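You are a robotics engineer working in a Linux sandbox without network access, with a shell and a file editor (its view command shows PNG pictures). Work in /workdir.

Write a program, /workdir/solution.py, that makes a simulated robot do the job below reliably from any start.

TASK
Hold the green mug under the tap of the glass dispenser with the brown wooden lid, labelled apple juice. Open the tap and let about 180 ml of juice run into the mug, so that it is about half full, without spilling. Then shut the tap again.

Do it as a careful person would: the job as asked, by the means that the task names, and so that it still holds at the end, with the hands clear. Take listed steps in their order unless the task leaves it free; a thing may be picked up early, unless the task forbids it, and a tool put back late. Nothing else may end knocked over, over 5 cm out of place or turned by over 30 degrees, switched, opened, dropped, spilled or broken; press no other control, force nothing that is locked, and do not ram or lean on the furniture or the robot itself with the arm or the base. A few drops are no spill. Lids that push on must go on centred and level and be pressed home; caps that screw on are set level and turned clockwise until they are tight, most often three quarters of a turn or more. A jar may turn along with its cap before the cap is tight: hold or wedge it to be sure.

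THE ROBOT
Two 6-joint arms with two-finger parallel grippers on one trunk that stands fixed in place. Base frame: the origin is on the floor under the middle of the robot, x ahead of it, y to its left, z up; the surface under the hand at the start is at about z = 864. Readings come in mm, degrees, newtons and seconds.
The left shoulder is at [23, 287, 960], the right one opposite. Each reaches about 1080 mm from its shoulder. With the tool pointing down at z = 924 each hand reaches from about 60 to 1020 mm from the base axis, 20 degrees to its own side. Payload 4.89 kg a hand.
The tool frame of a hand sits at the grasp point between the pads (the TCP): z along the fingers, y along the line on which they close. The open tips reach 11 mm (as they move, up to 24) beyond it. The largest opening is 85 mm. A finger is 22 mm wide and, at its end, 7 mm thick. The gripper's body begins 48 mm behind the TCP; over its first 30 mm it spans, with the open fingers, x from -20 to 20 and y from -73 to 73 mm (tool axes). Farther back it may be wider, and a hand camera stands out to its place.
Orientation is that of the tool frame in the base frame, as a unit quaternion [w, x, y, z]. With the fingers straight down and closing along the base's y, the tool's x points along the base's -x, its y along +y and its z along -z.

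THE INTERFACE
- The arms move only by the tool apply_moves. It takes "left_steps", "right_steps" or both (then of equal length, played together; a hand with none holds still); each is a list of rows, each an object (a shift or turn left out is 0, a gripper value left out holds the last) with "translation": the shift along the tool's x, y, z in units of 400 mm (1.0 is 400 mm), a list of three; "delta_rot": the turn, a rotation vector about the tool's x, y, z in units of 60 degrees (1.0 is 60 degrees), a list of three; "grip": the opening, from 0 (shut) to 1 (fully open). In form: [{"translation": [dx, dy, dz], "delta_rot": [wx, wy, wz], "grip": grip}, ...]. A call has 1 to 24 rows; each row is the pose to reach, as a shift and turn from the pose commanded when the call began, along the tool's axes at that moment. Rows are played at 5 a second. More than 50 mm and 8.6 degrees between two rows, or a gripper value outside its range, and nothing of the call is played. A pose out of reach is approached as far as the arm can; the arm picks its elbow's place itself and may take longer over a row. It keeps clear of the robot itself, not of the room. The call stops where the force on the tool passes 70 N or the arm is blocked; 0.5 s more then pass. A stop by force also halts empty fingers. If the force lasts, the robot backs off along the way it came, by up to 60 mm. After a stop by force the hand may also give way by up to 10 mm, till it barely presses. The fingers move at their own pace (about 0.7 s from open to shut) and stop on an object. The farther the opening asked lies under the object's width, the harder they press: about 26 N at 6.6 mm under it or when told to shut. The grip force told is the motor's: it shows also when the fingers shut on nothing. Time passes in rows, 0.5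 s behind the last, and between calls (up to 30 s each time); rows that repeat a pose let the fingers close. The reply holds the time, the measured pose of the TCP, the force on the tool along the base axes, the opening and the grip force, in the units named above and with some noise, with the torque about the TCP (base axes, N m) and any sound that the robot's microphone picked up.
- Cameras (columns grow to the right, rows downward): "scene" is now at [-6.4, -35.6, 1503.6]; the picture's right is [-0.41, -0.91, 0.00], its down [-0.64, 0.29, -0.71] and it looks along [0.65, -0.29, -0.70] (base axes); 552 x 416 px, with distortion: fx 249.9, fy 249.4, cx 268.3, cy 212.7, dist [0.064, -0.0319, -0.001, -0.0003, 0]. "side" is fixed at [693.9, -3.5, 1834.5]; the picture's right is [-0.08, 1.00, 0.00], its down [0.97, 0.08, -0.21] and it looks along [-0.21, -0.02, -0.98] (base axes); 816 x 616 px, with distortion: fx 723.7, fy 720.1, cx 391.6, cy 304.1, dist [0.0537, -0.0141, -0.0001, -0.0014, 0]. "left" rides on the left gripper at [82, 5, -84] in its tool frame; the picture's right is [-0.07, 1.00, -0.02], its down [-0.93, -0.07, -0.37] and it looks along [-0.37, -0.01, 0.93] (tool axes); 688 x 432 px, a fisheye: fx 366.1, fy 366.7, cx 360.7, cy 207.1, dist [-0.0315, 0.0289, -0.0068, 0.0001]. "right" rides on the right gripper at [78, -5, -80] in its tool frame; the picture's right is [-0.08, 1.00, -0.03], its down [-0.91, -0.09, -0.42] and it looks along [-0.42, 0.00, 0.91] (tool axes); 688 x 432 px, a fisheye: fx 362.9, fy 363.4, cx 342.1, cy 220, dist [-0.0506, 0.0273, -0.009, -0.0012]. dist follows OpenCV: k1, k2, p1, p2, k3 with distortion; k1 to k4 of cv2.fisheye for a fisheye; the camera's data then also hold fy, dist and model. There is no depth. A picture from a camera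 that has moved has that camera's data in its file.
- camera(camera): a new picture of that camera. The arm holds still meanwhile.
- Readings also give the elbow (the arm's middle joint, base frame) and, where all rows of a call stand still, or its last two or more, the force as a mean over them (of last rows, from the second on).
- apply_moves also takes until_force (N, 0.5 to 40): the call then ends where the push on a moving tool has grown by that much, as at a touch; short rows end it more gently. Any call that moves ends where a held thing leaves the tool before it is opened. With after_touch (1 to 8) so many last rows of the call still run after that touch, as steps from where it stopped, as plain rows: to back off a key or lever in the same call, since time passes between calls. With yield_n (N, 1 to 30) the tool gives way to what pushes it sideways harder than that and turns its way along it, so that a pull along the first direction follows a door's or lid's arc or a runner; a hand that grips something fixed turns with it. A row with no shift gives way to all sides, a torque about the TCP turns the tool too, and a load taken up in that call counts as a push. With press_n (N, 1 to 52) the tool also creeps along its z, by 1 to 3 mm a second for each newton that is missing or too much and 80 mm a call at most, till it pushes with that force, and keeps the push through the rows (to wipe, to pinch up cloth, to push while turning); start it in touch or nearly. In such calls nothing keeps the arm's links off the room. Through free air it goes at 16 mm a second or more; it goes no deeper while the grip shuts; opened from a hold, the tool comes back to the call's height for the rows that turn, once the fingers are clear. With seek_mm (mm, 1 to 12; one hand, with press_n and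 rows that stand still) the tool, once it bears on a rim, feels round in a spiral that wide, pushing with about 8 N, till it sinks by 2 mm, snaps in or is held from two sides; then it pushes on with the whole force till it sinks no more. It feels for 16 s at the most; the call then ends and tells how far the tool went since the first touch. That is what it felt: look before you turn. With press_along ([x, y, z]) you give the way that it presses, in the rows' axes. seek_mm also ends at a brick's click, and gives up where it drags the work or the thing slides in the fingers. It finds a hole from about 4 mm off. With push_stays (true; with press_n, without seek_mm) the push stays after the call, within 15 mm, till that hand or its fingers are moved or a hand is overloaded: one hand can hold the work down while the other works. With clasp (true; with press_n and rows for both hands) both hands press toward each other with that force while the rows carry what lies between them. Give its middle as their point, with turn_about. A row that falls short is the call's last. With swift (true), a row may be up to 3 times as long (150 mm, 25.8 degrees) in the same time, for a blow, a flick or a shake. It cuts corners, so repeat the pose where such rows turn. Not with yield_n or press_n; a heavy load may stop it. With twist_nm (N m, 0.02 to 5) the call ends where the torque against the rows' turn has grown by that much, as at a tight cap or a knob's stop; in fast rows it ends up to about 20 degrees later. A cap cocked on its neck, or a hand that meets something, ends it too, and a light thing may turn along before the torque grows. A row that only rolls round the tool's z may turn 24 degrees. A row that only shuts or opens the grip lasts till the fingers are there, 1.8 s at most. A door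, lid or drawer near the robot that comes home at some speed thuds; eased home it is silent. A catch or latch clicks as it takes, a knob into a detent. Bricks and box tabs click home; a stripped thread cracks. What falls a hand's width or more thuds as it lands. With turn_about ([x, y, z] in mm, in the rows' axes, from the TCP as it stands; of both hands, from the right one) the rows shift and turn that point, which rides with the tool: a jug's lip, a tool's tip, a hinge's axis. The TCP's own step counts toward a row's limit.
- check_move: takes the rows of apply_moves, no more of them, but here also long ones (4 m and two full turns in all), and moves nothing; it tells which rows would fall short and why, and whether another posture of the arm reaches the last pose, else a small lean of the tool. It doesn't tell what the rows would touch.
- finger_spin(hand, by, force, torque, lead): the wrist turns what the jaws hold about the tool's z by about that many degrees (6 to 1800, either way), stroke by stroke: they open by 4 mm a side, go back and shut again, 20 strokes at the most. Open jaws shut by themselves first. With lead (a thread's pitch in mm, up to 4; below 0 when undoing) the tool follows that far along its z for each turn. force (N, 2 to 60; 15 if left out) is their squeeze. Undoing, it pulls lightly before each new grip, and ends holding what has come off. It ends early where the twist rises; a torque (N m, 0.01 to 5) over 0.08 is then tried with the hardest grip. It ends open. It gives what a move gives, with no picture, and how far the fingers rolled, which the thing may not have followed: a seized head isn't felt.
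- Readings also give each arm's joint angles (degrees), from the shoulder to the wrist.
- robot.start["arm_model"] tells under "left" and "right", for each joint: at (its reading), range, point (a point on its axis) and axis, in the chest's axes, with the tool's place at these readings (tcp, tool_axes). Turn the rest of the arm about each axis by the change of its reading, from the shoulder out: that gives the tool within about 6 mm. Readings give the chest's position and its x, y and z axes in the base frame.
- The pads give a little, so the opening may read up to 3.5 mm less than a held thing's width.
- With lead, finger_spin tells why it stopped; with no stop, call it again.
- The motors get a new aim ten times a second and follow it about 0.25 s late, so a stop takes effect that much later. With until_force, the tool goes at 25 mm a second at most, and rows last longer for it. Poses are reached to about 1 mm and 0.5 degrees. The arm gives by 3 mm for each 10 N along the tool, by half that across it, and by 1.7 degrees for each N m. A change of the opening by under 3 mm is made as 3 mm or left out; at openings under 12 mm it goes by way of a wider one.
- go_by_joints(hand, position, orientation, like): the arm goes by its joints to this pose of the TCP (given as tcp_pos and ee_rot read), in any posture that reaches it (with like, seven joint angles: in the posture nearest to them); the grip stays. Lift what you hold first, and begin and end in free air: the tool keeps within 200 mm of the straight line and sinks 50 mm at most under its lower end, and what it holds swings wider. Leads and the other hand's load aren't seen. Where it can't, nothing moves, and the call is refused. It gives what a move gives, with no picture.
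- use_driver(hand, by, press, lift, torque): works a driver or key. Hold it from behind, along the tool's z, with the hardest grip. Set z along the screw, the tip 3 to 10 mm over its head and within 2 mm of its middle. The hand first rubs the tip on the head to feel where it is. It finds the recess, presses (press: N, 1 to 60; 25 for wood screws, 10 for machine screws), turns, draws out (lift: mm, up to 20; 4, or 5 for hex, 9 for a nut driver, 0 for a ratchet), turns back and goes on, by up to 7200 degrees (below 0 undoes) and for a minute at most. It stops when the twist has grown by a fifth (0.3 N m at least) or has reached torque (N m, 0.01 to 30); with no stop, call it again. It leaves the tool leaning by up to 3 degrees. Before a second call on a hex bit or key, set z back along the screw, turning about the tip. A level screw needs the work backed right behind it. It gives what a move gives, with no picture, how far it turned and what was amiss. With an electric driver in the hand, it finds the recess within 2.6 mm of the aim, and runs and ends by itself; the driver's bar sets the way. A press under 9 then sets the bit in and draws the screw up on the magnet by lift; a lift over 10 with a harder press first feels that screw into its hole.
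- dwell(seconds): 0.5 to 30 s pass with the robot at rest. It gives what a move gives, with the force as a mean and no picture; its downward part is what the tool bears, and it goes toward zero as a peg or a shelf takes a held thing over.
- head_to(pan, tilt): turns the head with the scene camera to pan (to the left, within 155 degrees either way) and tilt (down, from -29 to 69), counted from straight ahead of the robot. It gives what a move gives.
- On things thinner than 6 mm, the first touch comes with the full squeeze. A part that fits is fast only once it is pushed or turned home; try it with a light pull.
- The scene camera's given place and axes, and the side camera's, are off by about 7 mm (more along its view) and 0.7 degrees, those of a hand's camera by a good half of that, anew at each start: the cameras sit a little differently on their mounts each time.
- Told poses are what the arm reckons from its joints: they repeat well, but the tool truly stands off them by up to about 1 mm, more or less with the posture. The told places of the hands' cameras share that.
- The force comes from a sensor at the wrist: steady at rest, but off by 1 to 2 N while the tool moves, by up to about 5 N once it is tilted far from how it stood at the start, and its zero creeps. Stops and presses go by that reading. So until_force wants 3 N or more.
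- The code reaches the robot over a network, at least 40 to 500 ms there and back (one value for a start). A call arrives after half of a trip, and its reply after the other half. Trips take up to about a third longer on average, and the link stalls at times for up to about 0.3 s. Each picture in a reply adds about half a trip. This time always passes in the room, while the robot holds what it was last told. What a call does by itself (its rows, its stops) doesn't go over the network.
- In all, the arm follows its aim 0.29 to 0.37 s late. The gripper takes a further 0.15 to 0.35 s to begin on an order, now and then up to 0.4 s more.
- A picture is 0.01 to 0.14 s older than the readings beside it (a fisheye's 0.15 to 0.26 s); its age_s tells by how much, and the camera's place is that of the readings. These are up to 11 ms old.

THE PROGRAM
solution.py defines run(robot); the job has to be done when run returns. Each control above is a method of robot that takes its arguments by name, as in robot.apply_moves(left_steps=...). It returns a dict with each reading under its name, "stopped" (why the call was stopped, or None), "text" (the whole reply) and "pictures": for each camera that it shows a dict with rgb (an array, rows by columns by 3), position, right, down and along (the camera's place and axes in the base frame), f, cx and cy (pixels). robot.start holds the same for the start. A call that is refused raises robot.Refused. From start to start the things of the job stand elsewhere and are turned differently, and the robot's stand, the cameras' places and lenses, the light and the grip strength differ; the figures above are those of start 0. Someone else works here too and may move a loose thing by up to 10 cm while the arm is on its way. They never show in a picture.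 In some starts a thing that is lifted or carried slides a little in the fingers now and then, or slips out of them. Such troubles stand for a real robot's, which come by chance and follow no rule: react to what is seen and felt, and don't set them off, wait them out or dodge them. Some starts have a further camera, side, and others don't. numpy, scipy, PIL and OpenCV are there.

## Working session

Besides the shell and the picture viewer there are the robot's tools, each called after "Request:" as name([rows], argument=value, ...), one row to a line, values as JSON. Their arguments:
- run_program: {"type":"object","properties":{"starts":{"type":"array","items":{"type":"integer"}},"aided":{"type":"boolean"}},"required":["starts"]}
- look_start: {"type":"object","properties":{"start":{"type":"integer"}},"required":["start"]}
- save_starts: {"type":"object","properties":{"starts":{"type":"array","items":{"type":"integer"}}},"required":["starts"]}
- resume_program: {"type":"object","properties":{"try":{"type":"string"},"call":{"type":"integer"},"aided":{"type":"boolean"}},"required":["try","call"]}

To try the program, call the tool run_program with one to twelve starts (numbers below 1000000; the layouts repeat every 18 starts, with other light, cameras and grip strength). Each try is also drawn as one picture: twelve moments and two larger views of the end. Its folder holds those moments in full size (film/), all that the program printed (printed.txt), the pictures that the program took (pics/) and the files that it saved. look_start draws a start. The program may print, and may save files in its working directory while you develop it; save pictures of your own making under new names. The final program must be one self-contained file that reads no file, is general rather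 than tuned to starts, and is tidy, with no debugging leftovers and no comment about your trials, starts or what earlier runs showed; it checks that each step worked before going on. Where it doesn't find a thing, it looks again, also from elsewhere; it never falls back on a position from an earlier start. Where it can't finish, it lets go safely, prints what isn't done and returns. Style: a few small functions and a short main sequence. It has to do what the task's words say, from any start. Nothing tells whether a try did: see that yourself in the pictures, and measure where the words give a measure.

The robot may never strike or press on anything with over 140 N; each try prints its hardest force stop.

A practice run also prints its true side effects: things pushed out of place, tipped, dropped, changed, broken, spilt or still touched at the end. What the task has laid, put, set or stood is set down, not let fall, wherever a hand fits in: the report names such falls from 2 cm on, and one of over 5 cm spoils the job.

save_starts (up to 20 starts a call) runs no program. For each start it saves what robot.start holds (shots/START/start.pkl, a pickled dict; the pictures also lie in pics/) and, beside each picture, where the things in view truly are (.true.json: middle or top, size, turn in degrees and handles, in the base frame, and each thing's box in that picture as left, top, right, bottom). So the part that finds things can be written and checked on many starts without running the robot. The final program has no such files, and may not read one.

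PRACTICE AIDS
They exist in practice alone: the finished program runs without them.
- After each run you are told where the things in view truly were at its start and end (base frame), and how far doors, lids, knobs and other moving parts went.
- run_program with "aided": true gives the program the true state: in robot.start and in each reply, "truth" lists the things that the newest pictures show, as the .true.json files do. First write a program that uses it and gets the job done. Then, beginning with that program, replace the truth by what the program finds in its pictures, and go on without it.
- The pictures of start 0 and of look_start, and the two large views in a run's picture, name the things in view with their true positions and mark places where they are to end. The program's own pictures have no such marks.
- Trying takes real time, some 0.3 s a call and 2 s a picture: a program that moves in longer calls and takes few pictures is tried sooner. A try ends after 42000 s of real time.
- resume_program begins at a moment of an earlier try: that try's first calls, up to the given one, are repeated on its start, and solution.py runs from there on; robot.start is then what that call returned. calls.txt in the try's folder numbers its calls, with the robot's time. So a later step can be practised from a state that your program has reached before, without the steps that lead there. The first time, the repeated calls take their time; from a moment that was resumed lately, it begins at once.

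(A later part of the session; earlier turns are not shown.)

```bash
cd /workdir && wc -l main.py main_v1.py dev.py && sed -n 1,330p main.py
```

```text
  697 main.py
  614 main_v1.py
   53 dev.py
 1364 total
"""Half fill the green mug at the apple juice dispenser: one hand holds the mug, the other works the tap.

Lengths are in mm, angles in degrees. The mug is told by the middle of its rim, the dispenser by
[x, y, z, yaw]: its axis at the height of the lever's pivot, and the way one faces to look at its tap.
"""
import time
from functools import partial
from itertools import product
from typing import NamedTuple

import cv2
import numpy as np
from scipy.optimize import differential_evolution
from scipy.spatial.distance import cdist
from scipy.spatial.transform import Rotation

UP = np.array([0.0, 0.0, 1.0])
LEFT, RIGHT = 1, -1
SHOULDERS = {LEFT: np.array([60, 420, 960]), RIGHT: np.array([60, -420, 960])}
COUNTER_HEIGHT = 864
MUG_RADIUS, MUG_BORE, MUG_HEIGHT, MUG_DEPTH = 41, 37, 91, 83.5
HANDLE = [(46, 17), (59, 18), (71, 29), (70, 62), (60, 72)]  # out from the mug's axis and down from its rim
PIVOT_OUT, PIVOT_HEIGHT, SPOUT_OUT, LID_UP = 105, 185, 121, 182
GLASS, JUG = (30, 100), (46, 171)  # radius and height
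GRASP_PITCH, LIFT, PINCH_UP, TAP_ANGLE = 44, 15, 31, 26
PORTION, ML_PER_MM, ML_PER_NEWTON = 180, 4.3, 100

# Tones, as weights on the logarithms of red, green and blue.
DARK, WHITE, GREY = np.array([-1.5, 0, 0]), np.array([0, 0.5, 1]), np.array([-2, 0, 0.7])
GREEN, BROWN, PALE = np.array([-3, 3, 0]), np.array([1.5, 0, -1.5]), np.array([-2, 0, 4])

# Balls [x, y, z, radius] that cover a hand, in its tool frame.
HAND = np.array([[0, 47, 0, 14], [0, -47, 0, 14], [0, 55, -28, 16], [0, -55, -28, 16], [0, 52, -62, 24],
                 [0, -52, -62, 24], [0, 0, -72, 26], [0, 0, -115, 48], [0, 0, -180, 45], [87, 0, -93, 24],
                 [-36, 0, -100, 22]])


class Trouble(Exception):
    """A step did not work."""


# ---------------------------------------------------------------- geometry

def heading(yaw):
    yaw = np.radians(yaw)
    return np.stack([np.cos(yaw), np.sin(yaw), 0 * yaw], -1)


def bearing(vector):
    return np.degrees(np.arctan2(vector[..., 1], vector[..., 0]))


def norm(vector):
    return np.linalg.norm(vector, axis=-1)


def line(a, b, pieces=8):
    return a + (b - a) * np.linspace(0, 1, pieces + 1)[:, None]


def arc(centre, radius, middle=0, half=180, pieces=24):
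    return centre + radius * heading(middle + np.linspace(-half, half, pieces + 1))


def on_dispenser(dispenser, out, up=0, around=0):
    """The point that lies so far from the dispenser's axis, above the pivot and round from the tap."""
    return dispenser[..., :3] - out * heading(dispenser[..., 3] + around) + up * UP


def legs(dispenser):
    return [(on_dispenser(dispenser, 88, -175, around), on_dispenser(dispenser, 72, -45, around))
            for around in (45, -45, 120, -120)]


class Pose(NamedTuple):
    position: np.ndarray
    axes: np.ndarray

    def shifted(self, shift):
        return Pose(self.position + shift, self.axes)

    def backed(self, distance):
        return self.shifted(-distance * self.axes[:, 2])

    def turned(self, centre, turn):
        turn = Rotation.from_rotvec(turn, degrees=True).as_matrix()
        return Pose(centre + turn @ (self.position - centre), turn @ self.axes)


def aimed(position, yaw, pitch):
    """The fingers point along yaw and pitch downward, with the camera beneath them."""
    return Pose(np.array(position, float), Rotation.from_euler("ZY", [yaw, 90 + pitch], degrees=True).as_matrix())


def between(start, end, step=35):
    shift, turn = end.position - start.position, Rotation.from_matrix(end.axes @ start.axes.T).as_rotvec(degrees=True)
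    count = int(max(norm(shift) / step, norm(turn) / 8)) + 1
    return [start.turned(start.position, turn * k / count).shifted(shift * k / count) for k in range(1, count + 1)]


def on_lever(dispenser, askew, pitch, angle=0):
    """The pose that pinches the lever by its sides when it is pulled forward by angle."""
    pinch = aimed(on_dispenser(dispenser, PIVOT_OUT, PINCH_UP), dispenser[3] + askew, pitch).backed(10)
    return pinch.turned(on_dispenser(dispenser, PIVOT_OUT), angle * heading(dispenser[3] - 90))


class Grip(NamedTuple):
    """A way to hold the mug."""
    out: float  # how far the mug's axis lies from the TCP
    skew: float  # and how far round to the right of the fingers
    depth: float  # of the TCP under the rim
    width: float  # of what lies between the pads
    handle_angles: tuple  # from the handle round to the fingers

    def on(self, mug, yaw):
        return aimed(mug - self.out * heading(yaw - self.skew) - self.depth * UP, yaw, GRASP_PITCH)

    def mug(self, pose):
        return pose.position + self.out * heading(bearing(pose.axes[:, 2]) - self.skew) + self.depth * UP

    def under_spout(self, dispenser, askew, short):
        """The pose that holds the mug under the spout, with its middle short of the stream by so much."""
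        stream, yaw = on_dispenser(dispenser, SPOUT_OUT, MUG_HEIGHT + LIFT - PIVOT_HEIGHT), dispenser[3] + askew
        return self.on(stream - short * heading(yaw), yaw)


BY_BODY = Grip(0, 0, 21, 81, (*range(-45, 46, 5), *range(135, 226, 5)))
BY_HANDLE = [Grip(77, 0.92 * skew, 38, 11, (180 + skew,)) for skew in range(-30, 31, 15)]


# ---------------------------------------------------------------- seeing

class View:
    """A picture with its camera, in the base frame or in the frame given by origin and axes."""

    def __init__(self, picture, origin=0, axes=np.eye(3)):
        self.picture = picture
        self.eye = (np.array(picture["position"]) - origin) @ axes
        self.axes = np.array([picture["right"], picture["down"], picture["along"]]) @ axes
        self.tones = np.log(cv2.GaussianBlur(picture["rgb"].astype(np.float32), (0, 0), 0.7) + 8)

    def pixels(self, points):
        x, y, z = np.moveaxis((points - self.eye) @ self.axes.T, -1, 0)
        lens, off_axis = self.picture, np.hypot(x, y) + 1e-9
        angle, terms = np.minimum(np.arctan2(off_axis, z), 1.3), lens["dist"]
        if lens["model"] != "fisheye":
            angle, terms = np.minimum(np.tan(angle), 1.7), terms[:2]
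        scale = angle * np.polyval([*terms[::-1], 1], angle ** 2) / off_axis
        return np.stack([lens["cx"] + lens["f"] * x * scale, lens["cy"] + lens["fy"] * y * scale], -1)

    def at(self, pixels):
        """Log colours at these pixels, NaN outside the picture."""
        return cv2.remap(self.tones, pixels.astype(np.float32), None, cv2.INTER_LINEAR, borderValue=[np.nan] * 3)

    def contrast(self, curve, tone, width):
        """For each piece of a curve, from -1 to 1: how much more of the tone lies within width on its left."""
        pixels = self.pixels(curve)
        middle, left = (pixels[:, 1:] + pixels[:, :-1]) / 2, np.diff(pixels, axis=1)[..., ::-1] * [1, -1]
        left /= norm(left)[..., None] + 1e-9
        width = width * self.picture["f"] / norm(curve[:, :1] - self.eye)[..., None]
        steps = [self.at(middle + left * np.minimum(gap, width)) - self.at(middle - left * gap)
                 for gap in (1.2, 1.5 + 0.3 * width, 1.5 + width)]
        return np.nan_to_num(np.tanh(np.array(steps) @ tone)).mean(0)


def match(outline, views, candidates):
    """How well the outline of each candidate lies on edges in the views, from -1 to 1."""
    candidates = np.atleast_2d(candidates)[:, None]
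    return np.hstack([view.contrast(*edge) for view in views for edge in outline(candidates, view.eye)]).mean(1)


def fit(outline, views, guess, spread):
    """The values within guess +- spread whose outline matches the views best, and that match."""
    bounds = np.stack([np.subtract(guess, spread), np.add(guess, spread)], 1)
    best = differential_evolution(lambda values: -match(outline, views, values.T), bounds, x0=guess, seed=0,
                                  strategy="rand1bin", popsize=25, maxiter=200, tol=0.003, recombination=0.9,
                                  polish=False, vectorized=True, updating="deferred")
    return best.x, -best.fun


def likely_places(outline, view, height, count=4):
    """The places at about this height that match an outline best."""
    grid = np.stack(np.meshgrid(np.arange(200, 1300, 8.0), np.arange(-800, 800, 8.0), height), -1).reshape(-1, 3)
    matches = match(outline, [view], grid)
    for _ in range(count):
        place = grid[matches.argmax()]
        matches[norm(grid - place) < 80] = -1
        yield place


def search(outline, view, height, spread):
    """The best few places for an outline at about this height, as (place, match), the best first."""
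    return sorted((fit(outline, [view], place, spread) for place in likely_places(outline, view, height)),
                  key=lambda found: -found[1])


def flanks(foot, top, radius, eye, pieces=8):
    """The two sides of a rod as seen from eye."""
    side = np.cross(top - foot, eye - foot)
    distance = (norm(side) / norm(top - foot))[..., None]
    side = side / norm(side)[..., None] * radius / np.sqrt(np.maximum(1 - (radius / distance) ** 2, 0.3))
    return [line(foot + side, top + side, pieces), line(top - side, foot - side, pieces)]


def finger_outline(shift, eye):
    """The open pads in the tool frame, for a camera that sits off its told place by shift."""
    pad = np.array([[-11, 42.5, -12], [-11, 42.5, 10], [11, 42.5, 10], [11, 49.5, 10], [11, 49.5, 2]])
    return [(line(a, b, int(norm(b - a) / 3)) - shift, GREY, 5)
            for corners in (pad[::-1], pad * [1, -1, 1]) for a, b in zip(corners, corners[1:])]


def rim_outline(mug, eye):
    far_side = bearing(mug - eye)
    return [(arc(mug - UP, MUG_BORE + 1, far_side, 130, 20), WHITE, 8),
            (arc(mug, MUG_RADIUS + 0.4, far_side, 100, 16), GREEN, 2)]


def mug_outline(mug, eye):
    sides = flanks(mug - 75 * UP, mug - 5 * UP, MUG_RADIUS, eye, 8)
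    return rim_outline(mug, eye) + [(side, (GREEN + DARK) / 2, 15) for side in sides]


def handle_outline(mug, yaw, eye):
    bow = [mug + out * heading(yaw[..., 0]) - down * UP for out, down in HANDLE]
    return [(side, GREEN, 5) for a, b in zip(bow, bow[1:]) for side in flanks(a, b, 5, eye, 4)]


def juice_outline(mug, depth, eye):
    return [(arc(mug - depth * UP, MUG_BORE + 0.3, bearing(mug - eye), 40, 16), -3 * WHITE, 0.5)]


def glass_outline(radius, height, foot, eye):
    top = foot + height * UP
    ends = [arc(top, radius + 2, bearing(top - eye), 80, 8), arc(foot, radius - 2, bearing(eye - foot), 80, 8)]
    return [(curve, PALE, 5) for curve in ends + flanks(foot, top, radius, eye, 6)]


def lid_outline(middle, eye):
    return [(arc(middle, 66), BROWN, 15)]


def lever_outline(dispenser, angle, eye):
    foot, top = on_dispenser(dispenser, PIVOT_OUT, 3), on_dispenser(dispenser, PIVOT_OUT + 44 * np.radians(angle), 46)
    askew = np.radians(bearing(foot - eye) - dispenser[..., 3])[..., None]
    right, left = flanks(foot, top, 2 + 6.2 * abs(np.cos(askew)) + 1.7 * abs(np.sin(askew)), eye, 16)
    return [(right, DARK, 6), (left, DARK, 6), (line(right[:, -1:], left[:, :1]), DARK, 6)]


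def stand_outline(dispenser, eye):
    axis = dispenser[..., :3]
    ring = [arc(axis - 34 * UP, 70, bearing(eye - axis), -60, 16), arc(axis - 42 * UP, 74, bearing(eye - axis), 60, 16)]
    rods = [side for leg in legs(dispenser) for side in flanks(*leg, 4, eye, 6)]
    return [(curve, DARK, 4) for curve in ring + rods] + lever_outline(dispenser, 0, eye)


def dispenser_outline(dispenser, eye):
    axis = dispenser[..., :3]
    label = arc(axis + 75 * UP, 75, dispenser[..., 3] + 180, 42, 8)
    label = np.hstack([label, label[:, -1:] + 25 * UP, label[:, ::-1] + 50 * UP, label[:, :1] + 25 * UP, label[:, :1]])
    return stand_outline(dispenser, eye) + lid_outline(axis + LID_UP * UP, eye) + [(label, 2 * WHITE, 12)]


def edge_outline(height, edge, eye):
    """The counter's front edge, given the way that leads across it and its distance from the robot."""
    middle, along = edge[..., 1:] * heading(edge[..., 0]) + height * UP, 700 * heading(edge[..., 0] - 90)
    return [(line(middle - along, middle + along, 40), -GREEN, 40)]


# ---------------------------------------------------------------- planning

def balls(centres, radius):
    return np.insert(np.atleast_2d(centres), 3, radius, axis=1)


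def cheapest(plans):
    return min(plans, key=lambda plan: plan[0])


def crowding(some, others):
    """About 1 for each of some balls that touches another, fading with the gap."""
    gaps = cdist(some[:, :3], others[:, :3]) - some[:, 3:] - others[:, 3]
    return np.exp(-gaps.min(1) / 8).sum()


def dispenser_balls(dispenser, height, margin):
    axis, tap = dispenser[:3], line(on_dispenser(dispenser, SPOUT_OUT, -28), on_dispenser(dispenser, PIVOT_OUT, 35), 3)
    return np.vstack([balls(line(axis, axis + height * UP, 3), 80 + margin), balls(tap, 11 + margin),
                      *[balls(line(*leg, 6), 7 + margin) for leg in legs(dispenser)]])


def rack_balls(dispenser, across):
    """The room taken by the cereal rack on the wall beside the dispenser."""
    return balls([dispenser[:3] + 50 * heading(across) + right * heading(across - 90) + up * UP
                  for right, up in product((350, 520), (0, 130))], 115)


def arm_balls(side, pose):
    """The hand, wrist and forearm at this pose, and how far the arm is stretched."""
    shoulder, wrist = SHOULDERS[side], pose.backed(242).position
    splay = side * np.degrees(np.arcsin(min(1, 134 / norm((wrist - shoulder)[:2]))))
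    hinge = heading(bearing(wrist - shoulder) + splay + 90)
    link = np.cross(hinge, pose.axes[:, 2])
    knee = wrist + 100 * link / norm(link)
    span = knee + 134 * side * hinge - shoulder
    elbow = shoulder + span / 2 + np.cross(span, hinge) * np.sqrt(max(0, (408 / norm(span)) ** 2 - 0.25))
    hand = balls(pose.position + HAND[:, :3] @ pose.axes.T, HAND[:, 3])
    return np.vstack([hand, balls([wrist, knee], 52), balls(line(elbow, shoulder + span, 4), 44)]), norm(span)


def strain(side, pose, obstacles):
    """Near 0 for a pose that is within easy reach and clear of obstacles, 1 or more at the limit of either."""
    arm, stretch = arm_balls(side, pose)
    return crowding(arm, obstacles) + np.exp((stretch - 812) / 4) + np.exp((230 - stretch) / 20)


def plan_grasp(side, grip, mug, handle, last_yaw, obstacles):
    """The cost and pose of the easiest grasp of the mug, which is then to be turned until the hand faces last_yaw."""
    plans = []
    for angle in grip.handle_angles:
        turn, askew = (handle + angle - last_yaw + 180) % 360 - 180, (angle + 90) % 180 - 90
        pose = grip.on(mug, last_yaw + turn)
        cost = sum(strain(side, pose.backed(distance), obstacles) for distance in (0, 40, 80))
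        plans.append((2 * cost + (askew / 55) ** 4 + (turn / 100) ** 2, pose))
    return cheapest(plans)


def plan_stance(mug, handle, dispenser, obstacles, favourite):
    """The sides that hold the mug and work the tap, each with its values for under_spout and on_lever."""
    holds, pinches = {}, {}
    for side, grip in product(SHOULDERS, (BY_BODY, *BY_HANDLE)):
```

```bash
cd /workdir && sed -n 330,760p main.py
```

```text
    for side, grip in product(SHOULDERS, (BY_BODY, *BY_HANDLE)):
        fetching, _ = plan_grasp(side, grip, mug, handle, dispenser[3] - 40 * side, obstacles)
        fetching += 2.5 * (grip in BY_HANDLE) + 0.6 * (side != favourite)
        for askew, short in product(range(-70, 71, 10), (10, 18)):
            pose = grip.under_spout(dispenser, askew, short)
            cost = fetching + strain(side, pose, obstacles) + (askew / 150) ** 2 + short / 30
            holds[side, grip, askew, short] = cost, arm_balls(side, pose)[0]
    for side, askew, pitch in product(SHOULDERS, range(-30, 31, 10), range(40, 61, 5)):
        shut, opened = (on_lever(dispenser, askew, pitch, angle) for angle in (0, TAP_ANGLE))
        cost = sum(strain(side, pose, obstacles) for pose in (shut.backed(70), shut, opened))
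        pinches[side, askew, pitch] = cost + (askew / 40) ** 2 - pitch / 60, arm_balls(side, opened)[0]

    def cost_together(hold, pinch):
        if hold[0] == pinch[0]:
            return 4.5
        crossed = hold[0] * (hold[2] - pinch[1]) > 0
        return np.inf if crossed else crowding(holds[hold][1], pinches[pinch][1])

    return cheapest((holds[hold][0] + pinches[pinch][0] + cost_together(hold, pinch), (hold, pinch))
                    for hold, pinch in product(holds, pinches))[1]


def plan_overview(side, mug, obstacles):
    """A pose from which the hand's camera looks down on the mug."""
    plans = []
    for askew, pitch in product(range(-60, 61, 15), (85, 70, 55, 45)):
        pose = aimed(mug - 45 * UP, bearing(mug - SHOULDERS[side]) + askew, pitch).backed(235)
        pose = pose.shifted(-20 * pose.axes[:, 0])
        plans.append((10 * strain(side, pose, obstacles) + (askew / 150) ** 2 - pitch / 200, pose))
    return cheapest(plans)[1]


def plan_way(side, start, end, obstacles, grip=None):
    """The poses of a way that is bent once if that keeps it clearer; a mug in the grip is carried at one height."""
    step = 15 if grip else 30
    straight = between(start, end, step)
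    detours = [distance * heading(yaw) + rise * UP
               for distance, yaw, rise in product((40, 90), range(0, 360, 45), [0] if grip else [0, 60])]
    bends = [straight[len(straight) // 2].shifted(detour) for detour in detours]
    ways = [straight] + [between(start, bend, step) + between(bend, end, step) for bend in bends]

    def cost(pose):
        carrying = crowding(balls(grip.mug(pose) - 56 * UP, 74), obstacles) if grip else 0
        return 0.1 + strain(side, pose, obstacles) + carrying

    return cheapest((sum(map(cost, way)), way) for way in ways)[1]


# ---------------------------------------------------------------- moving

class Hand:
    def __init__(self, robot, side):
        self.robot, self.side, self.name = robot, side, "left" if side > 0 else "right"
        self.reply = robot.start
        self.pose, self.parking = self.measured_pose(), aimed([380, 320 * side, 1320], -20 * side, 62)
        self.finger_views = [View(robot.start["pictures"][self.name], *self.pose)]

    def read(self, reading):
        return np.array(self.reply[f"{self.name}_{reading}"])

    def measured_pose(self):
        return Pose(self.read("tcp_pos"), Rotation.from_quat(np.roll(self.read("ee_rot"), -1)).as_matrix())

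    def row(self, pose, opening):
        turn = Rotation.from_matrix(self.pose.axes.T @ pose.axes).as_rotvec(degrees=True)
        row = {"translation": ((pose.position - self.pose.position) @ self.pose.axes / 400).tolist(),
               "delta_rot": (turn / 60).tolist()}
        return row if opening is None else {**row, "grip": opening / 85}

    def follow(self, poses, opening=None, **options):
        """Go through the poses, and tell whether the last was reached."""
        for first in range(0, len(poses), 24):
            part = poses[first:first + 24]
            steps = {f"{self.name}_steps": [self.row(pose, opening) for pose in part]}
            self.reply, self.pose = self.robot.apply_moves(**steps, **options), part[-1]
            if self.reply["stopped"] or norm(self.read("tcp_pos") - self.pose.position) > 10:
                self.pose = self.measured_pose()
                return False
        return True

    def go(self, poses, opening=None):
        if not self.follow(poses, opening):
            raise Trouble(f"the {self.name} arm did not get through ({self.reply['stopped']})")

    def move(self, pose, opening=None, step=30):
        self.go(between(self.pose, pose, step), opening)

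    def feel_to(self, pose, step=10):
        """Go slowly, and tell whether the pose was reached without a touch."""
        return self.follow(between(self.pose, pose, step), until_force=5)

    def grip(self, opening):
        self.follow([self.pose] * 2, opening)
        return self.read("gripper_width")

    def draw_back(self, opening=85, distance=80):
        """Let go, go back along the fingers and open them fully."""
        self.grip(opening)
        self.follow(between(self.pose, self.pose.backed(distance), 15))
        self.grip(85)

    def rise(self):
        """Go up and aside, out of the head's sight."""
        x, y, _ = self.pose.position
        raised = Pose(np.array([min(x, self.parking.position[0]), y, self.parking.position[2]]), self.pose.axes)
        self.follow(between(self.pose, raised) + between(raised, self.parking), opening=85)
        self.look()

    def load(self, seconds=1):
        self.reply = self.robot.dwell(seconds=seconds)
        return -self.read("mean force")[2]

    def look(self):
        """A view from the open hand, with the camera's place corrected by how the fingers appear in it."""
        self.reply = self.robot.dwell(seconds=0.5)
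        self.pose = self.measured_pose()
        view = View(self.robot.camera(camera=self.name)["pictures"][self.name])
        self.finger_views.append(View(view.picture, *self.pose))
        view.eye += self.pose.axes @ fit(finger_outline, self.finger_views[-4:], [0, 0, 0], 14)[0]
        return view


# ---------------------------------------------------------------- the job

class Counter:
    """Where the things on the counter stand."""

    def __init__(self, view):
        self.across = fit(partial(edge_outline, COUNTER_HEIGHT), [view], [0, 400], [70, 350])[0][0]
        self.mug, mug_match = search(mug_outline, view, COUNTER_HEIGHT + MUG_HEIGHT, [30, 30, 20])[0]
        (self.handle,), _ = fit(partial(handle_outline, self.mug), [view], [0], 180)
        lids = likely_places(lid_outline, view, COUNTER_HEIGHT + PIVOT_HEIGHT + LID_UP)
        fits = [fit(dispenser_outline, [view], [*(lid - LID_UP * UP), self.across], [50, 30, 15, 80]) for lid in lids]
        self.dispenser, dispenser_match = max(fits, key=lambda found: found[1])
        beside = [*(self.dispenser[:3] + 310 * heading(self.across + 90)), self.across]
        self.to_water_filter = fit(stand_outline, [view], beside, [110, 110, 3, 70])[0] - self.dispenser
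        self.glassware = [balls(line(foot + radius * UP, foot + (height - radius) * UP, 2), 1.3 * radius)
                          for radius, height in (GLASS, JUG)
                          for foot, quality in search(partial(glass_outline, radius, height), view, COUNTER_HEIGHT, 10)
                          if quality > 0.6 and norm((foot - self.mug)[:2]) > MUG_RADIUS + radius]
        self.found = mug_match > 0.5 and dispenser_match > 0.45

    def obstacles(self):
        return np.vstack([dispenser_balls(self.dispenser, 140, 0), rack_balls(self.dispenser, self.across),
                          dispenser_balls(self.dispenser + self.to_water_filter, 190, 28), *self.glassware])

    def measure_dispenser(self, views, spread):
        dispenser, quality = fit(stand_outline, views, self.dispenser, spread)
        if quality < 0.35:
            raise Trouble("the dispenser was not seen where it was expected")
        self.dispenser = dispenser

    def find_mug(self, views):
        mug, quality = search(mug_outline, views[-1], self.dispenser[2] - PIVOT_HEIGHT + MUG_HEIGHT, [12, 12, 3])[0]
        if quality < 0.47:
            raise Trouble("the mug was not seen standing where it was expected")
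        self.mug, self.handle = mug, fit(partial(handle_outline, mug), views, [0], 180)[0][0]

    def confirm_mug(self, overview, close_view):
        """Measure the mug in both views, and tell whether it still stands in the second as it did in the first."""
        self.mug, _ = fit(mug_outline, [overview, close_view], self.mug, 5)
        (handle,), quality = fit(partial(handle_outline, self.mug), [close_view], [0], 180)
        turned = quality > 0.45 and heading(handle) @ heading(self.handle) < 0.9
        return match(mug_outline, [close_view], self.mug) > 0.2 and not turned


class Job:
    def __init__(self, robot):
        self.robot, self.hands = robot, {side: Hand(robot, side) for side in (LEFT, RIGHT)}
        self.opener, self.holder = self.hands.values()
        self.holding = self.placed = False
        self.amount, self.flow, self.open_time = 0, 7.7, 0

    def head_views(self):
        for pan, tilt in ((0, 40), (25, 32), (-25, 32), (0, 55)):
            self.robot.head_to(pan=pan, tilt=tilt)
            yield View(self.robot.camera(camera="scene")["pictures"]["scene"])

    def survey(self):
        for view in self.head_views():
            self.counter = Counter(view)
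            if self.counter.found:
                return
        raise Trouble("the upright mug and the juice dispenser were not both found")

    def way(self, hand, pose):
        if norm(pose.position - hand.pose.position) < 8:
            return []
        other_arm, _ = arm_balls(-hand.side, self.hands[-hand.side].pose)
        obstacles = np.vstack([self.counter.obstacles(), other_arm, balls(self.counter.mug - 40 * UP, 55)])
        return plan_way(hand.side, hand.pose, pose, obstacles)

    def look_from(self, hand, pose):
        hand.go(self.way(hand, pose))
        return hand.look()

    def take_stance(self):
        """Share the work out between the hands."""
        counter = self.counter
        (holder, self.grip, *self.hold), (opener, *self.pinch) = plan_stance(
            counter.mug, counter.handle, counter.dispenser, counter.obstacles(), self.holder.side)
        self.holder, self.opener = self.hands[holder], self.hands[opener]

    def at_lever(self, angle=0):
        return on_lever(self.counter.dispenser, *self.pinch, angle)

    def inspect_dispenser(self):
        """Measure the dispenser from two places close by."""
        self.take_stance()
        views = []
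        for distance, spread in ((130, [45, 45, 30, 12]), (0, [12, 12, 10, 5])):
            back = -distance * heading(self.counter.dispenser[3] + self.pinch[0])
            views.append(self.look_from(self.opener, self.at_lever().backed(70).shifted(back)))
            self.counter.measure_dispenser(views, spread)

    def approach_mug(self):
        """Bring the open hand before the mug, wherever that stands now, and give the pose that grasps it."""
        counter, views = self.counter, []
        for _ in range(5):
            hand = self.holder
            self.park(self.hands[-hand.side])
            overview = self.look_from(hand, plan_overview(hand.side, counter.mug, counter.obstacles()))
            counter.find_mug([*views, overview])
            self.take_stance()
            if self.holder is hand:
                last_yaw = counter.dispenser[3] + self.hold[0]
                _, grasp = plan_grasp(hand.side, self.grip, counter.mug, counter.handle, last_yaw, counter.obstacles())
                views = [self.look_from(hand, grasp.backed(80))]
                if counter.confirm_mug(overview, *views):
                    return grasp.shifted(counter.mug - self.grip.mug(grasp))
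        raise Trouble("the mug could not be measured")

    def fetch_mug(self):
        """Take the mug and carry it under the spout; tell whether it is still held there."""
        grasp, hand, grip = self.approach_mug(), self.holder, self.grip
        hand.grip(min(85, grip.width + 34))
        if not hand.feel_to(grasp):
            return False
        tare = hand.load()
        self.holding = abs(hand.grip(grip.width - 9) - grip.width) < 4
        if not self.holding:
            return False
        hand.move(grasp.shifted(LIFT * UP), step=6)
        goal = grip.under_spout(self.counter.dispenser, *self.hold)
        way = plan_way(hand.side, hand.pose, goal, self.counter.obstacles(), grip)
        arrived = hand.load() > tare + 1 and hand.follow(way, until_force=6)
        self.counter.mug, self.weight = grip.mug(hand.pose), hand.load()
        self.counter.handle += bearing(hand.pose.axes[:, 2]) - bearing(grasp.axes[:, 2])
        return arrived and self.weight > tare + 1

    def place_mug(self):
        """Have the mug under the spout: held, or standing there if no second hand can reach it."""
        self.release_mug()
        self.placed = self.fetch_mug()
        if not self.holding:
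            self.holder.draw_back()
        elif self.placed and self.holder is self.opener:
            self.release_mug()
            self.take_stance()
            self.placed = self.holder is self.opener

    def release_mug(self):
        """Stand a held mug on the counter where it is, and draw the hand back."""
        if self.holding:
            self.holder.feel_to(self.holder.pose.shifted(-(LIFT + 8) * UP), step=1.5)
            self.counter.mug = self.grip.mug(self.holder.pose)
            self.holder.draw_back()
        self.holding = self.placed = False

    def park(self, hand):
        hand.follow(self.way(hand, hand.parking), opening=85)

    def let_go(self):
        self.park(self.hands[-self.holder.side])
        self.release_mug()
        self.park(self.holder)

    def look_at_tap(self):
        """See whether the mug is under the spout and how much it holds; give the lever's angle."""
        view, counter = self.look_from(self.opener, self.at_lever().backed(70)), self.counter
        counter.measure_dispenser([view], [20, 20, 0.5, 6])
        mug, quality = fit(rim_outline, [view], counter.mug, [25, 25, 0.5])
        self.placed &= quality > 0.28 and norm((mug - on_dispenser(counter.dispenser, SPOUT_OUT))[:2]) < 27
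        (depth,), quality = fit(partial(juice_outline, mug), [view], [40], 28)
        seen = (MUG_DEPTH - depth) * ML_PER_MM
        if quality > 0.5 and 0.7 * self.amount < seen < 2 * self.amount:
            self.amount, self.flow = seen, seen / self.open_time
        return fit(partial(lever_outline, counter.dispenser), [view], [0], 15)[0][0]

    def let_run(self, amount):
        """Wait with the tap open for the amount to run, and give the time for which juice ran into the mug.

        The growing weight of a held mug tells the flow, and a sudden loss of weight that it has slipped.
        """
        opened, times, weights = self.opener.reply["clock"] - 1.3, [0], [self.weight]
        while amount / self.flow - times[-1] > 2:
            self.weight = self.holder.load(0.5)
            weights.append(self.weight)
            times.append(self.holder.reply["clock"] - opened)
            if self.holding and weights[-1] < weights[-2] - 1:
                self.placed = False
                return times[-1]
            if self.holding and len(times) > 4:
                flow = np.polyfit(times[1:], weights[1:], 1)[0] * ML_PER_NEWTON
                if flow < 2:
                    return 0
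                self.flow = max(flow, 6)
        time.sleep(max(0, amount / self.flow - times[-1]))
        return max(amount / self.flow, times[-1])

    def work_tap(self, amount, ajar=0):
        """Pinch the lever, let the amount run, and press the lever home."""
        hand = self.opener
        hand.move(self.at_lever(ajar).backed(40), opening=42, step=12)
        pinched = hand.feel_to(self.at_lever(ajar)) and 13 < hand.grip(9) < 23
        try:
            if pinched and amount and hand.follow(between(hand.pose, self.at_lever(TAP_ANGLE))):
                seconds = self.let_run(amount)
                self.amount, self.open_time = self.amount + self.flow * seconds, self.open_time + seconds
        finally:
            if pinched:
                hand.follow(between(hand.pose, self.at_lever()) + between(self.at_lever(), self.at_lever(-5), 1.5))
            hand.draw_back(opening=42, distance=70)
        if not pinched:
            raise Trouble("the tap's lever could not be taken")

    def pour(self, amount, shut_angle):
        """Let the amount into the mug, and see that the lever stands again as it did before."""
        self.work_tap(amount)
        for _ in range(3):
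            ajar = self.look_at_tap() - max(shut_angle, 0)
            if ajar < 2.2:
                return
            self.work_tap(0, ajar)
        raise Trouble("the tap does not shut")

    def fill_mug(self):
        for _ in range(9):
            missing = PORTION - self.amount
            if missing < 15:
                return
            if not self.placed:
                self.place_mug()
            if self.placed:
                shut_angle = self.look_at_tap()
            if self.placed:
                self.pour(missing if self.holding else min(missing, 110), shut_angle)
        raise Trouble("the mug did not get its portion")

    def mug_stands(self):
        return any(fit(mug_outline, [view], self.counter.mug, 30)[1] > 0.45 for view in self.head_views())


def run(robot):
    job = Job(robot)
    for hand in job.hands.values():
        hand.rise()
    for _ in range(3):
        try:
            job.survey()
            job.inspect_dispenser()
            job.fill_mug()
            break
        except (Trouble, robot.Refused) as trouble:
            print(f"Setback: {trouble}.")
        finally:
            job.let_go()
    print(f"{job.amount:.0f} ml, stands {job.mug_stands()}")
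```

```bash
cd /workdir && cat dev.py; cat rep.py; cat lev.py; cat show.py; cat t6.py; cat t14.py; cat ed.py; ls; ls runs | tail -20
```

```text
# ======== development harness
import builtins, pickle, sys
np.set_printoptions(suppress=True, linewidth=200, precision=1)
def log(*a):
    with open('log.txt', 'a') as f: builtins.print(*a, file=f)
_fit, _run, _fits = fit, run, []
def fit(outline, views, guess, spread):
    x, m = _fit(outline, views, guess, spread)
    name = getattr(outline, 'func', outline).__name__[:-8]
    if name not in ('glass', 'edge') and (m > .4 or name not in ('mug', 'dispenser') or len(views) > 1):
        log(f'  fit{len(_fits)}', name, x, f'{m:.2f}', [round(float(match(outline, [v], x)[0]), 2) for v in views] if len(views) > 1 else '')
        v = views[-1]
        _fits.append((name, v.picture['_n'], [v.pixels(e[0]).reshape(-1, 2) for e in outline(np.array(x)[None, None], v.eye)], x, m, v.eye.copy()))
    return x, m
class Spy:
    def __init__(s, r): s.r, s.start, s.Refused, s.n = r, r.start, r.Refused, 0
    def __getattr__(s, k):
        def call(**kw):
            s.n += 1
            r = getattr(s.r, k)(**kw)
            if k == 'apply_moves':
                h = 'left' if 'left_steps' in kw else 'right'
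                log(s.n, r['clock'], h[0].upper(), len(kw[h + '_steps']), kw.get('until_force', ''), r[h + '_tcp_pos'], 'F', r[h + '_contact_force'], 'w', r[h + '_gripper_width'], r[h + '_grasp_force'], r['stopped'] or '', r.get('sound', ''))
            elif k == 'dwell':
                log(s.n, r['clock'], 'dwell', r['left_mean force'], r['right_mean force'])
            elif k == 'camera':
                for p in r['pictures'].values(): p['_n'] = s.n
                log(s.n, 'camera', kw['camera'])
            T = {t['name']: t for t in r.get('truth', [])}
            if k == 'camera' and 'mug' in T:
                m = T['mug']; log('   TRUE mug', np.array(m['centre']) - Rotation.from_euler('z', m['yaw'], degrees=True).apply([13, -4, 0]) + [0, 0, 45], (m['yaw'] - 35 + 180) % 360 - 180, m['tilt'])
            if 'juice dispenser tap' in T and (k == 'camera' or T['juice dispenser tap']['now'] != getattr(s, 'now', 0)):
                t = T['juice dispenser tap']; y = (bearing(np.array(t['axis'])) + 270) % 360 - 180; s.__dict__['now'] = t['now']
                log('   TRUE tap', np.array([*(t['pivot'] + 105 * heading(y)), y]), t['now'])
            return r
        return 0 if k == 'now' else call
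_ps = plan_stance
def plan_stance(*a):
    r = _ps(*a); log('  stance', (r[0][0], 'H' if r[0][1].out else 'B', *r[0][2:]), r[1]); return r
_pg = plan_grasp
def plan_grasp(*a):
    r = _pg(*a); sys._getframe(1).f_code.co_name == 'plan_stance' or log(f'  cost {r[0]:.1f} grasp yaw', round(bearing(r[1].axes[:, 2]))); return r
def run(robot):
    try: _run(Spy(robot))
    finally: pickle.dump(_fits, open('fits.pkl', 'wb'))
def _wrap(name):
    f = getattr(Job, name)
    def g(self, *a, **k):
        r = f(self, *a, **k); log('== ' + name, r if not isinstance(r, Pose) else '', f'amount {self.amount:.0f} flow {self.flow:.1f} placed {self.placed}'); return r
    setattr(Job, name, g)
for _n in ('fetch_mug', 'look_at_tap', 'work_tap'): _wrap(_n)
import sys,glob,re,numpy as np
for d in sorted(sum((glob.glob(f'runs/{a}*') for a in sys.argv[1:]),[]),key=lambda d:(d[:8],int(d.split('start')[1]))):
    t=open(d+'/log.txt').read(); s=int(d.split('start')[1]); o=[]
    for l in t.split('\n'):
        w=l.split()
        if 'stance' in l:
            n=re.sub(r"[ ']",'',l[9:])
            if n not in [x for x in o if x[0]=='('][-1:]: o.append(n)
        elif 'grasp yaw' in l: o.append('g'+w[-1])
        elif '== fetch' in l: o.append('F'+w[2][0])
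        elif '== work_tap' in l: o.append(f'run{w[4]}@{w[6]}')
        elif '== look' in l: o.append(f'[{float(w[2]):.1f}d {w[4]}ml {w[-1][0]} r{q["rim"]} j{q["juice"]} s{q["stand"]}]')
        elif 'stopped' in l and 'changed by as much' not in l: o.append('STOP:'+l[l.index('stopped'):][:90])
        m=re.match(r'  fit\d+ (\w+) \[.*?\] (\S+)',l)
        if m: q=dict(globals().get('q',{}),**{m[1]:m[2][1:]})
    print(s,f'L{s%18}',*o)
import sys,glob,pickle,cv2,numpy as np
from mont import mont
from show import picfile
ims=[];names=[]
for d in sorted(sum((glob.glob(f'runs/{a}*') for a in sys.argv[1:]),[]),key=lambda d:(d[:8],int(d.split('start')[1]))):
    F=[f for f in pickle.load(open(d+'/fits.pkl','rb')) if f[0]=='juice']
    if not F: continue
    f=F[-1]; im=cv2.imread(picfile(d,f[1])); p=f[2][0]; x0=int(p[:,0].mean())-75
    c=im[:130,x0:x0+150]; c=cv2.resize((255*(c/max(c.max(),1))**.55).astype(np.uint8),None,fx=1.6,fy=1.6,interpolation=cv2.INTER_CUBIC)
    for q in p[::4]: cv2.circle(c,tuple(np.round((q-[x0,0]+.5)*1.6-.5).astype(int).tolist()),1,(255,0,255),-1)
    ims.append(c); names.append(f'{d[14:]} {f[3][0]:.1f} {f[4]:.2f}')
mont(ims,6,names=names)
import sys,glob,pickle,cv2,numpy as np
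from mont import mont
def picfile(d,n):
    ns=[int(l.split()[0]) for l in open(d+'/log.txt') if ' camera ' in l]
    return [f for f in sorted(glob.glob(d+'/pics/*.png')) if '/000_' not in f][ns.index(n)]
def overlay(d,n,fits,sc=1,gam=.7):
    im=cv2.imread(picfile(d,n)); im=cv2.resize((255*(im/255.)**gam).astype(np.uint8),None,fx=sc,fy=sc,interpolation=cv2.INTER_CUBIC if sc>1 else cv2.INTER_AREA)
    for f in fits:
        if f[1]==n:
            for p in f[2]: cv2.polylines(im,[np.round(((p+.5)*sc-.5)*16).astype(np.int32)],False,(255,0,255) if f[0] in('juice','handle','lever') else (0,255,255),1,cv2.LINE_AA,4)
    return im
if __name__=='__main__':
    cols,sc,kind=int(sys.argv[1]),float(sys.argv[2]),sys.argv[3]; ims=[];names=[]
    for d in sys.argv[4:]:
        F=pickle.load(open(d+'/fits.pkl','rb')); k,_,i=kind.partition(':')
        ns=sorted({f[1] for f in F if k in('all',f[0])})
        for n in (ns if not i else ns[int(i):][:1]): ims.append(overlay(d,n,F,sc)); names.append(f'{d[5:]} {n}')
    mont(ims,cols,names=names)
from fv import *
from main import *
import sys
L=pickle.load(open('layouts.pkl','rb'))
try: C=pickle.load(open('counters.pkl','rb'))
except Exception:
    C={}
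    for d in dirs('013','014'):
        f=[f for f in fits(d) if f[0]=='dispenser'][0]; C[int(d[14:])%18]=Counter(view_of(d,f))
    pickle.dump(C,open('counters.pkl','wb'))
gap=lambda a,b:round((cdist(a[:,:3],b[:,:3])-a[:,3:]-b[:,3]).min())
def tell(s,mug,handle,fav=-1):
    l=L[s]; c=C[s]; c.dispenser=D=l['disp']; ob=c.obstacles(); t=time.time()
    h,p=plan_stance(mug,handle,D,ob,fav); side,s2=h[0],p[0]; t=time.time()-t
    A,sa=arm_balls(side,h[1].under_spout(D,*h[2:])); B,sb=arm_balls(s2,on_lever(D,*p[1:],26)); B0,sb0=arm_balls(s2,on_lever(D,*p[1:]))
    k,g=plan_grasp(side,h[1],mug,handle,D[3]+h[2],ob); G,sg=arm_balls(side,g); o=plan_overview(side,mug,ob)
    w=plan_way(side,g.shifted(15*UP),h[1].under_spout(D,*h[2:]),ob,h[1])
    print(s,round(D[3]-l['normal']),(h[0],h[1].out,*h[2:]),p,f"str {sa:.0f} {sb0:.0f} gaps {gap(A,ob)} {gap(B[11:],ob)} {gap(A,B)} grasp {bearing(g.axes[:,2]):.0f} cost {k:.1f} gap {gap(G,ob)} way {min(gap(arm_balls(side,q)[0],ob) for q in w)} str {sg:.0f} ov {np.degrees(np.arcsin(-o.axes[2,2])):.0f} headhandle err {(c.handle-l['handle']+180)%360-180:.0f} t {t:.1f}")
if __name__=='__main__':
  for s,l in L.items(): tell(s,l['mug'],l['handle'])
  for m,h in (([995,39,944],-154),([962,36,944],-166),([903,76,944],-155),([877,12,944],-164)): tell(16,np.array(m,float),h)
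from t6 import *
l=L[16]; c=C[16]; c.dispenser=D=l['disp']; ob=c.obstacles()
for m,h in ((l['mug'],-176),([995,39,944],-154),([962,36,944],-166),([903,76,944],-155),([877,12,944],-164),([962,36,944],-196),([995,39,944],-196)):
    m=np.array(m,float); tell(16,m,h,1)
    H,p=plan_stance(m,h,D,ob,1)
    if H[0]==p[0]:
      for askew in (H[2],50):
        k,g=plan_grasp(1,BY_BODY,m,h,D[3]+askew,ob); p=BY_BODY.under_spout(D,askew,H[3]); m2=BY_BODY.mug(p)-15*UP; h2=h+D[3]+askew-bearing(g.axes[:,2])
        print('    then',askew,round(h2),end=' '); tell(16,m2,h2,-1)
class Ed:
    def __init__(s,p='main.py'): s.p=p; s.t=open(p).read()
    def rep(s,a,b):
        assert a in s.t,a
        s.t=s.t.replace(a,b)
    def span(s,a,b,new):
        i=s.t.index(a); j=s.t.index(b,i) if b else len(s.t); s.t=s.t[:i]+new+s.t[j:]
    def save(s): open(s.p,'w').write(s.t)
counters.pkl
dbg.py
dev.py
e1.py
e2.py
e3.py
e4.py
e5.py
e6.py
ed.py
fv.py
lay.py
layouts.pkl
lev.py
lib0.py
main.py
main_v1.py
mont.py
p_vision.py
pics
rep.py
runs
s2.py
shots
show.py
solution.py
start0
summ.py
t1.py
t10.py
t11.py
t12.py
t13.py
t14.py
t2.py
t3.py
t4.py
t5.py
t6.py
t7.py
t8.py
t9.py
top.py
vis.py
x1.py
x2.py
014_start14
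014_start17
014_start2
014_start49
014_start5
014_start8
014_start9
015_start26
015_start44
015_start8
016_start106
016_start16
016_start34
016_start52
016_start70
016_start88
017_start16
017_start34
017_start52
017_start70
```

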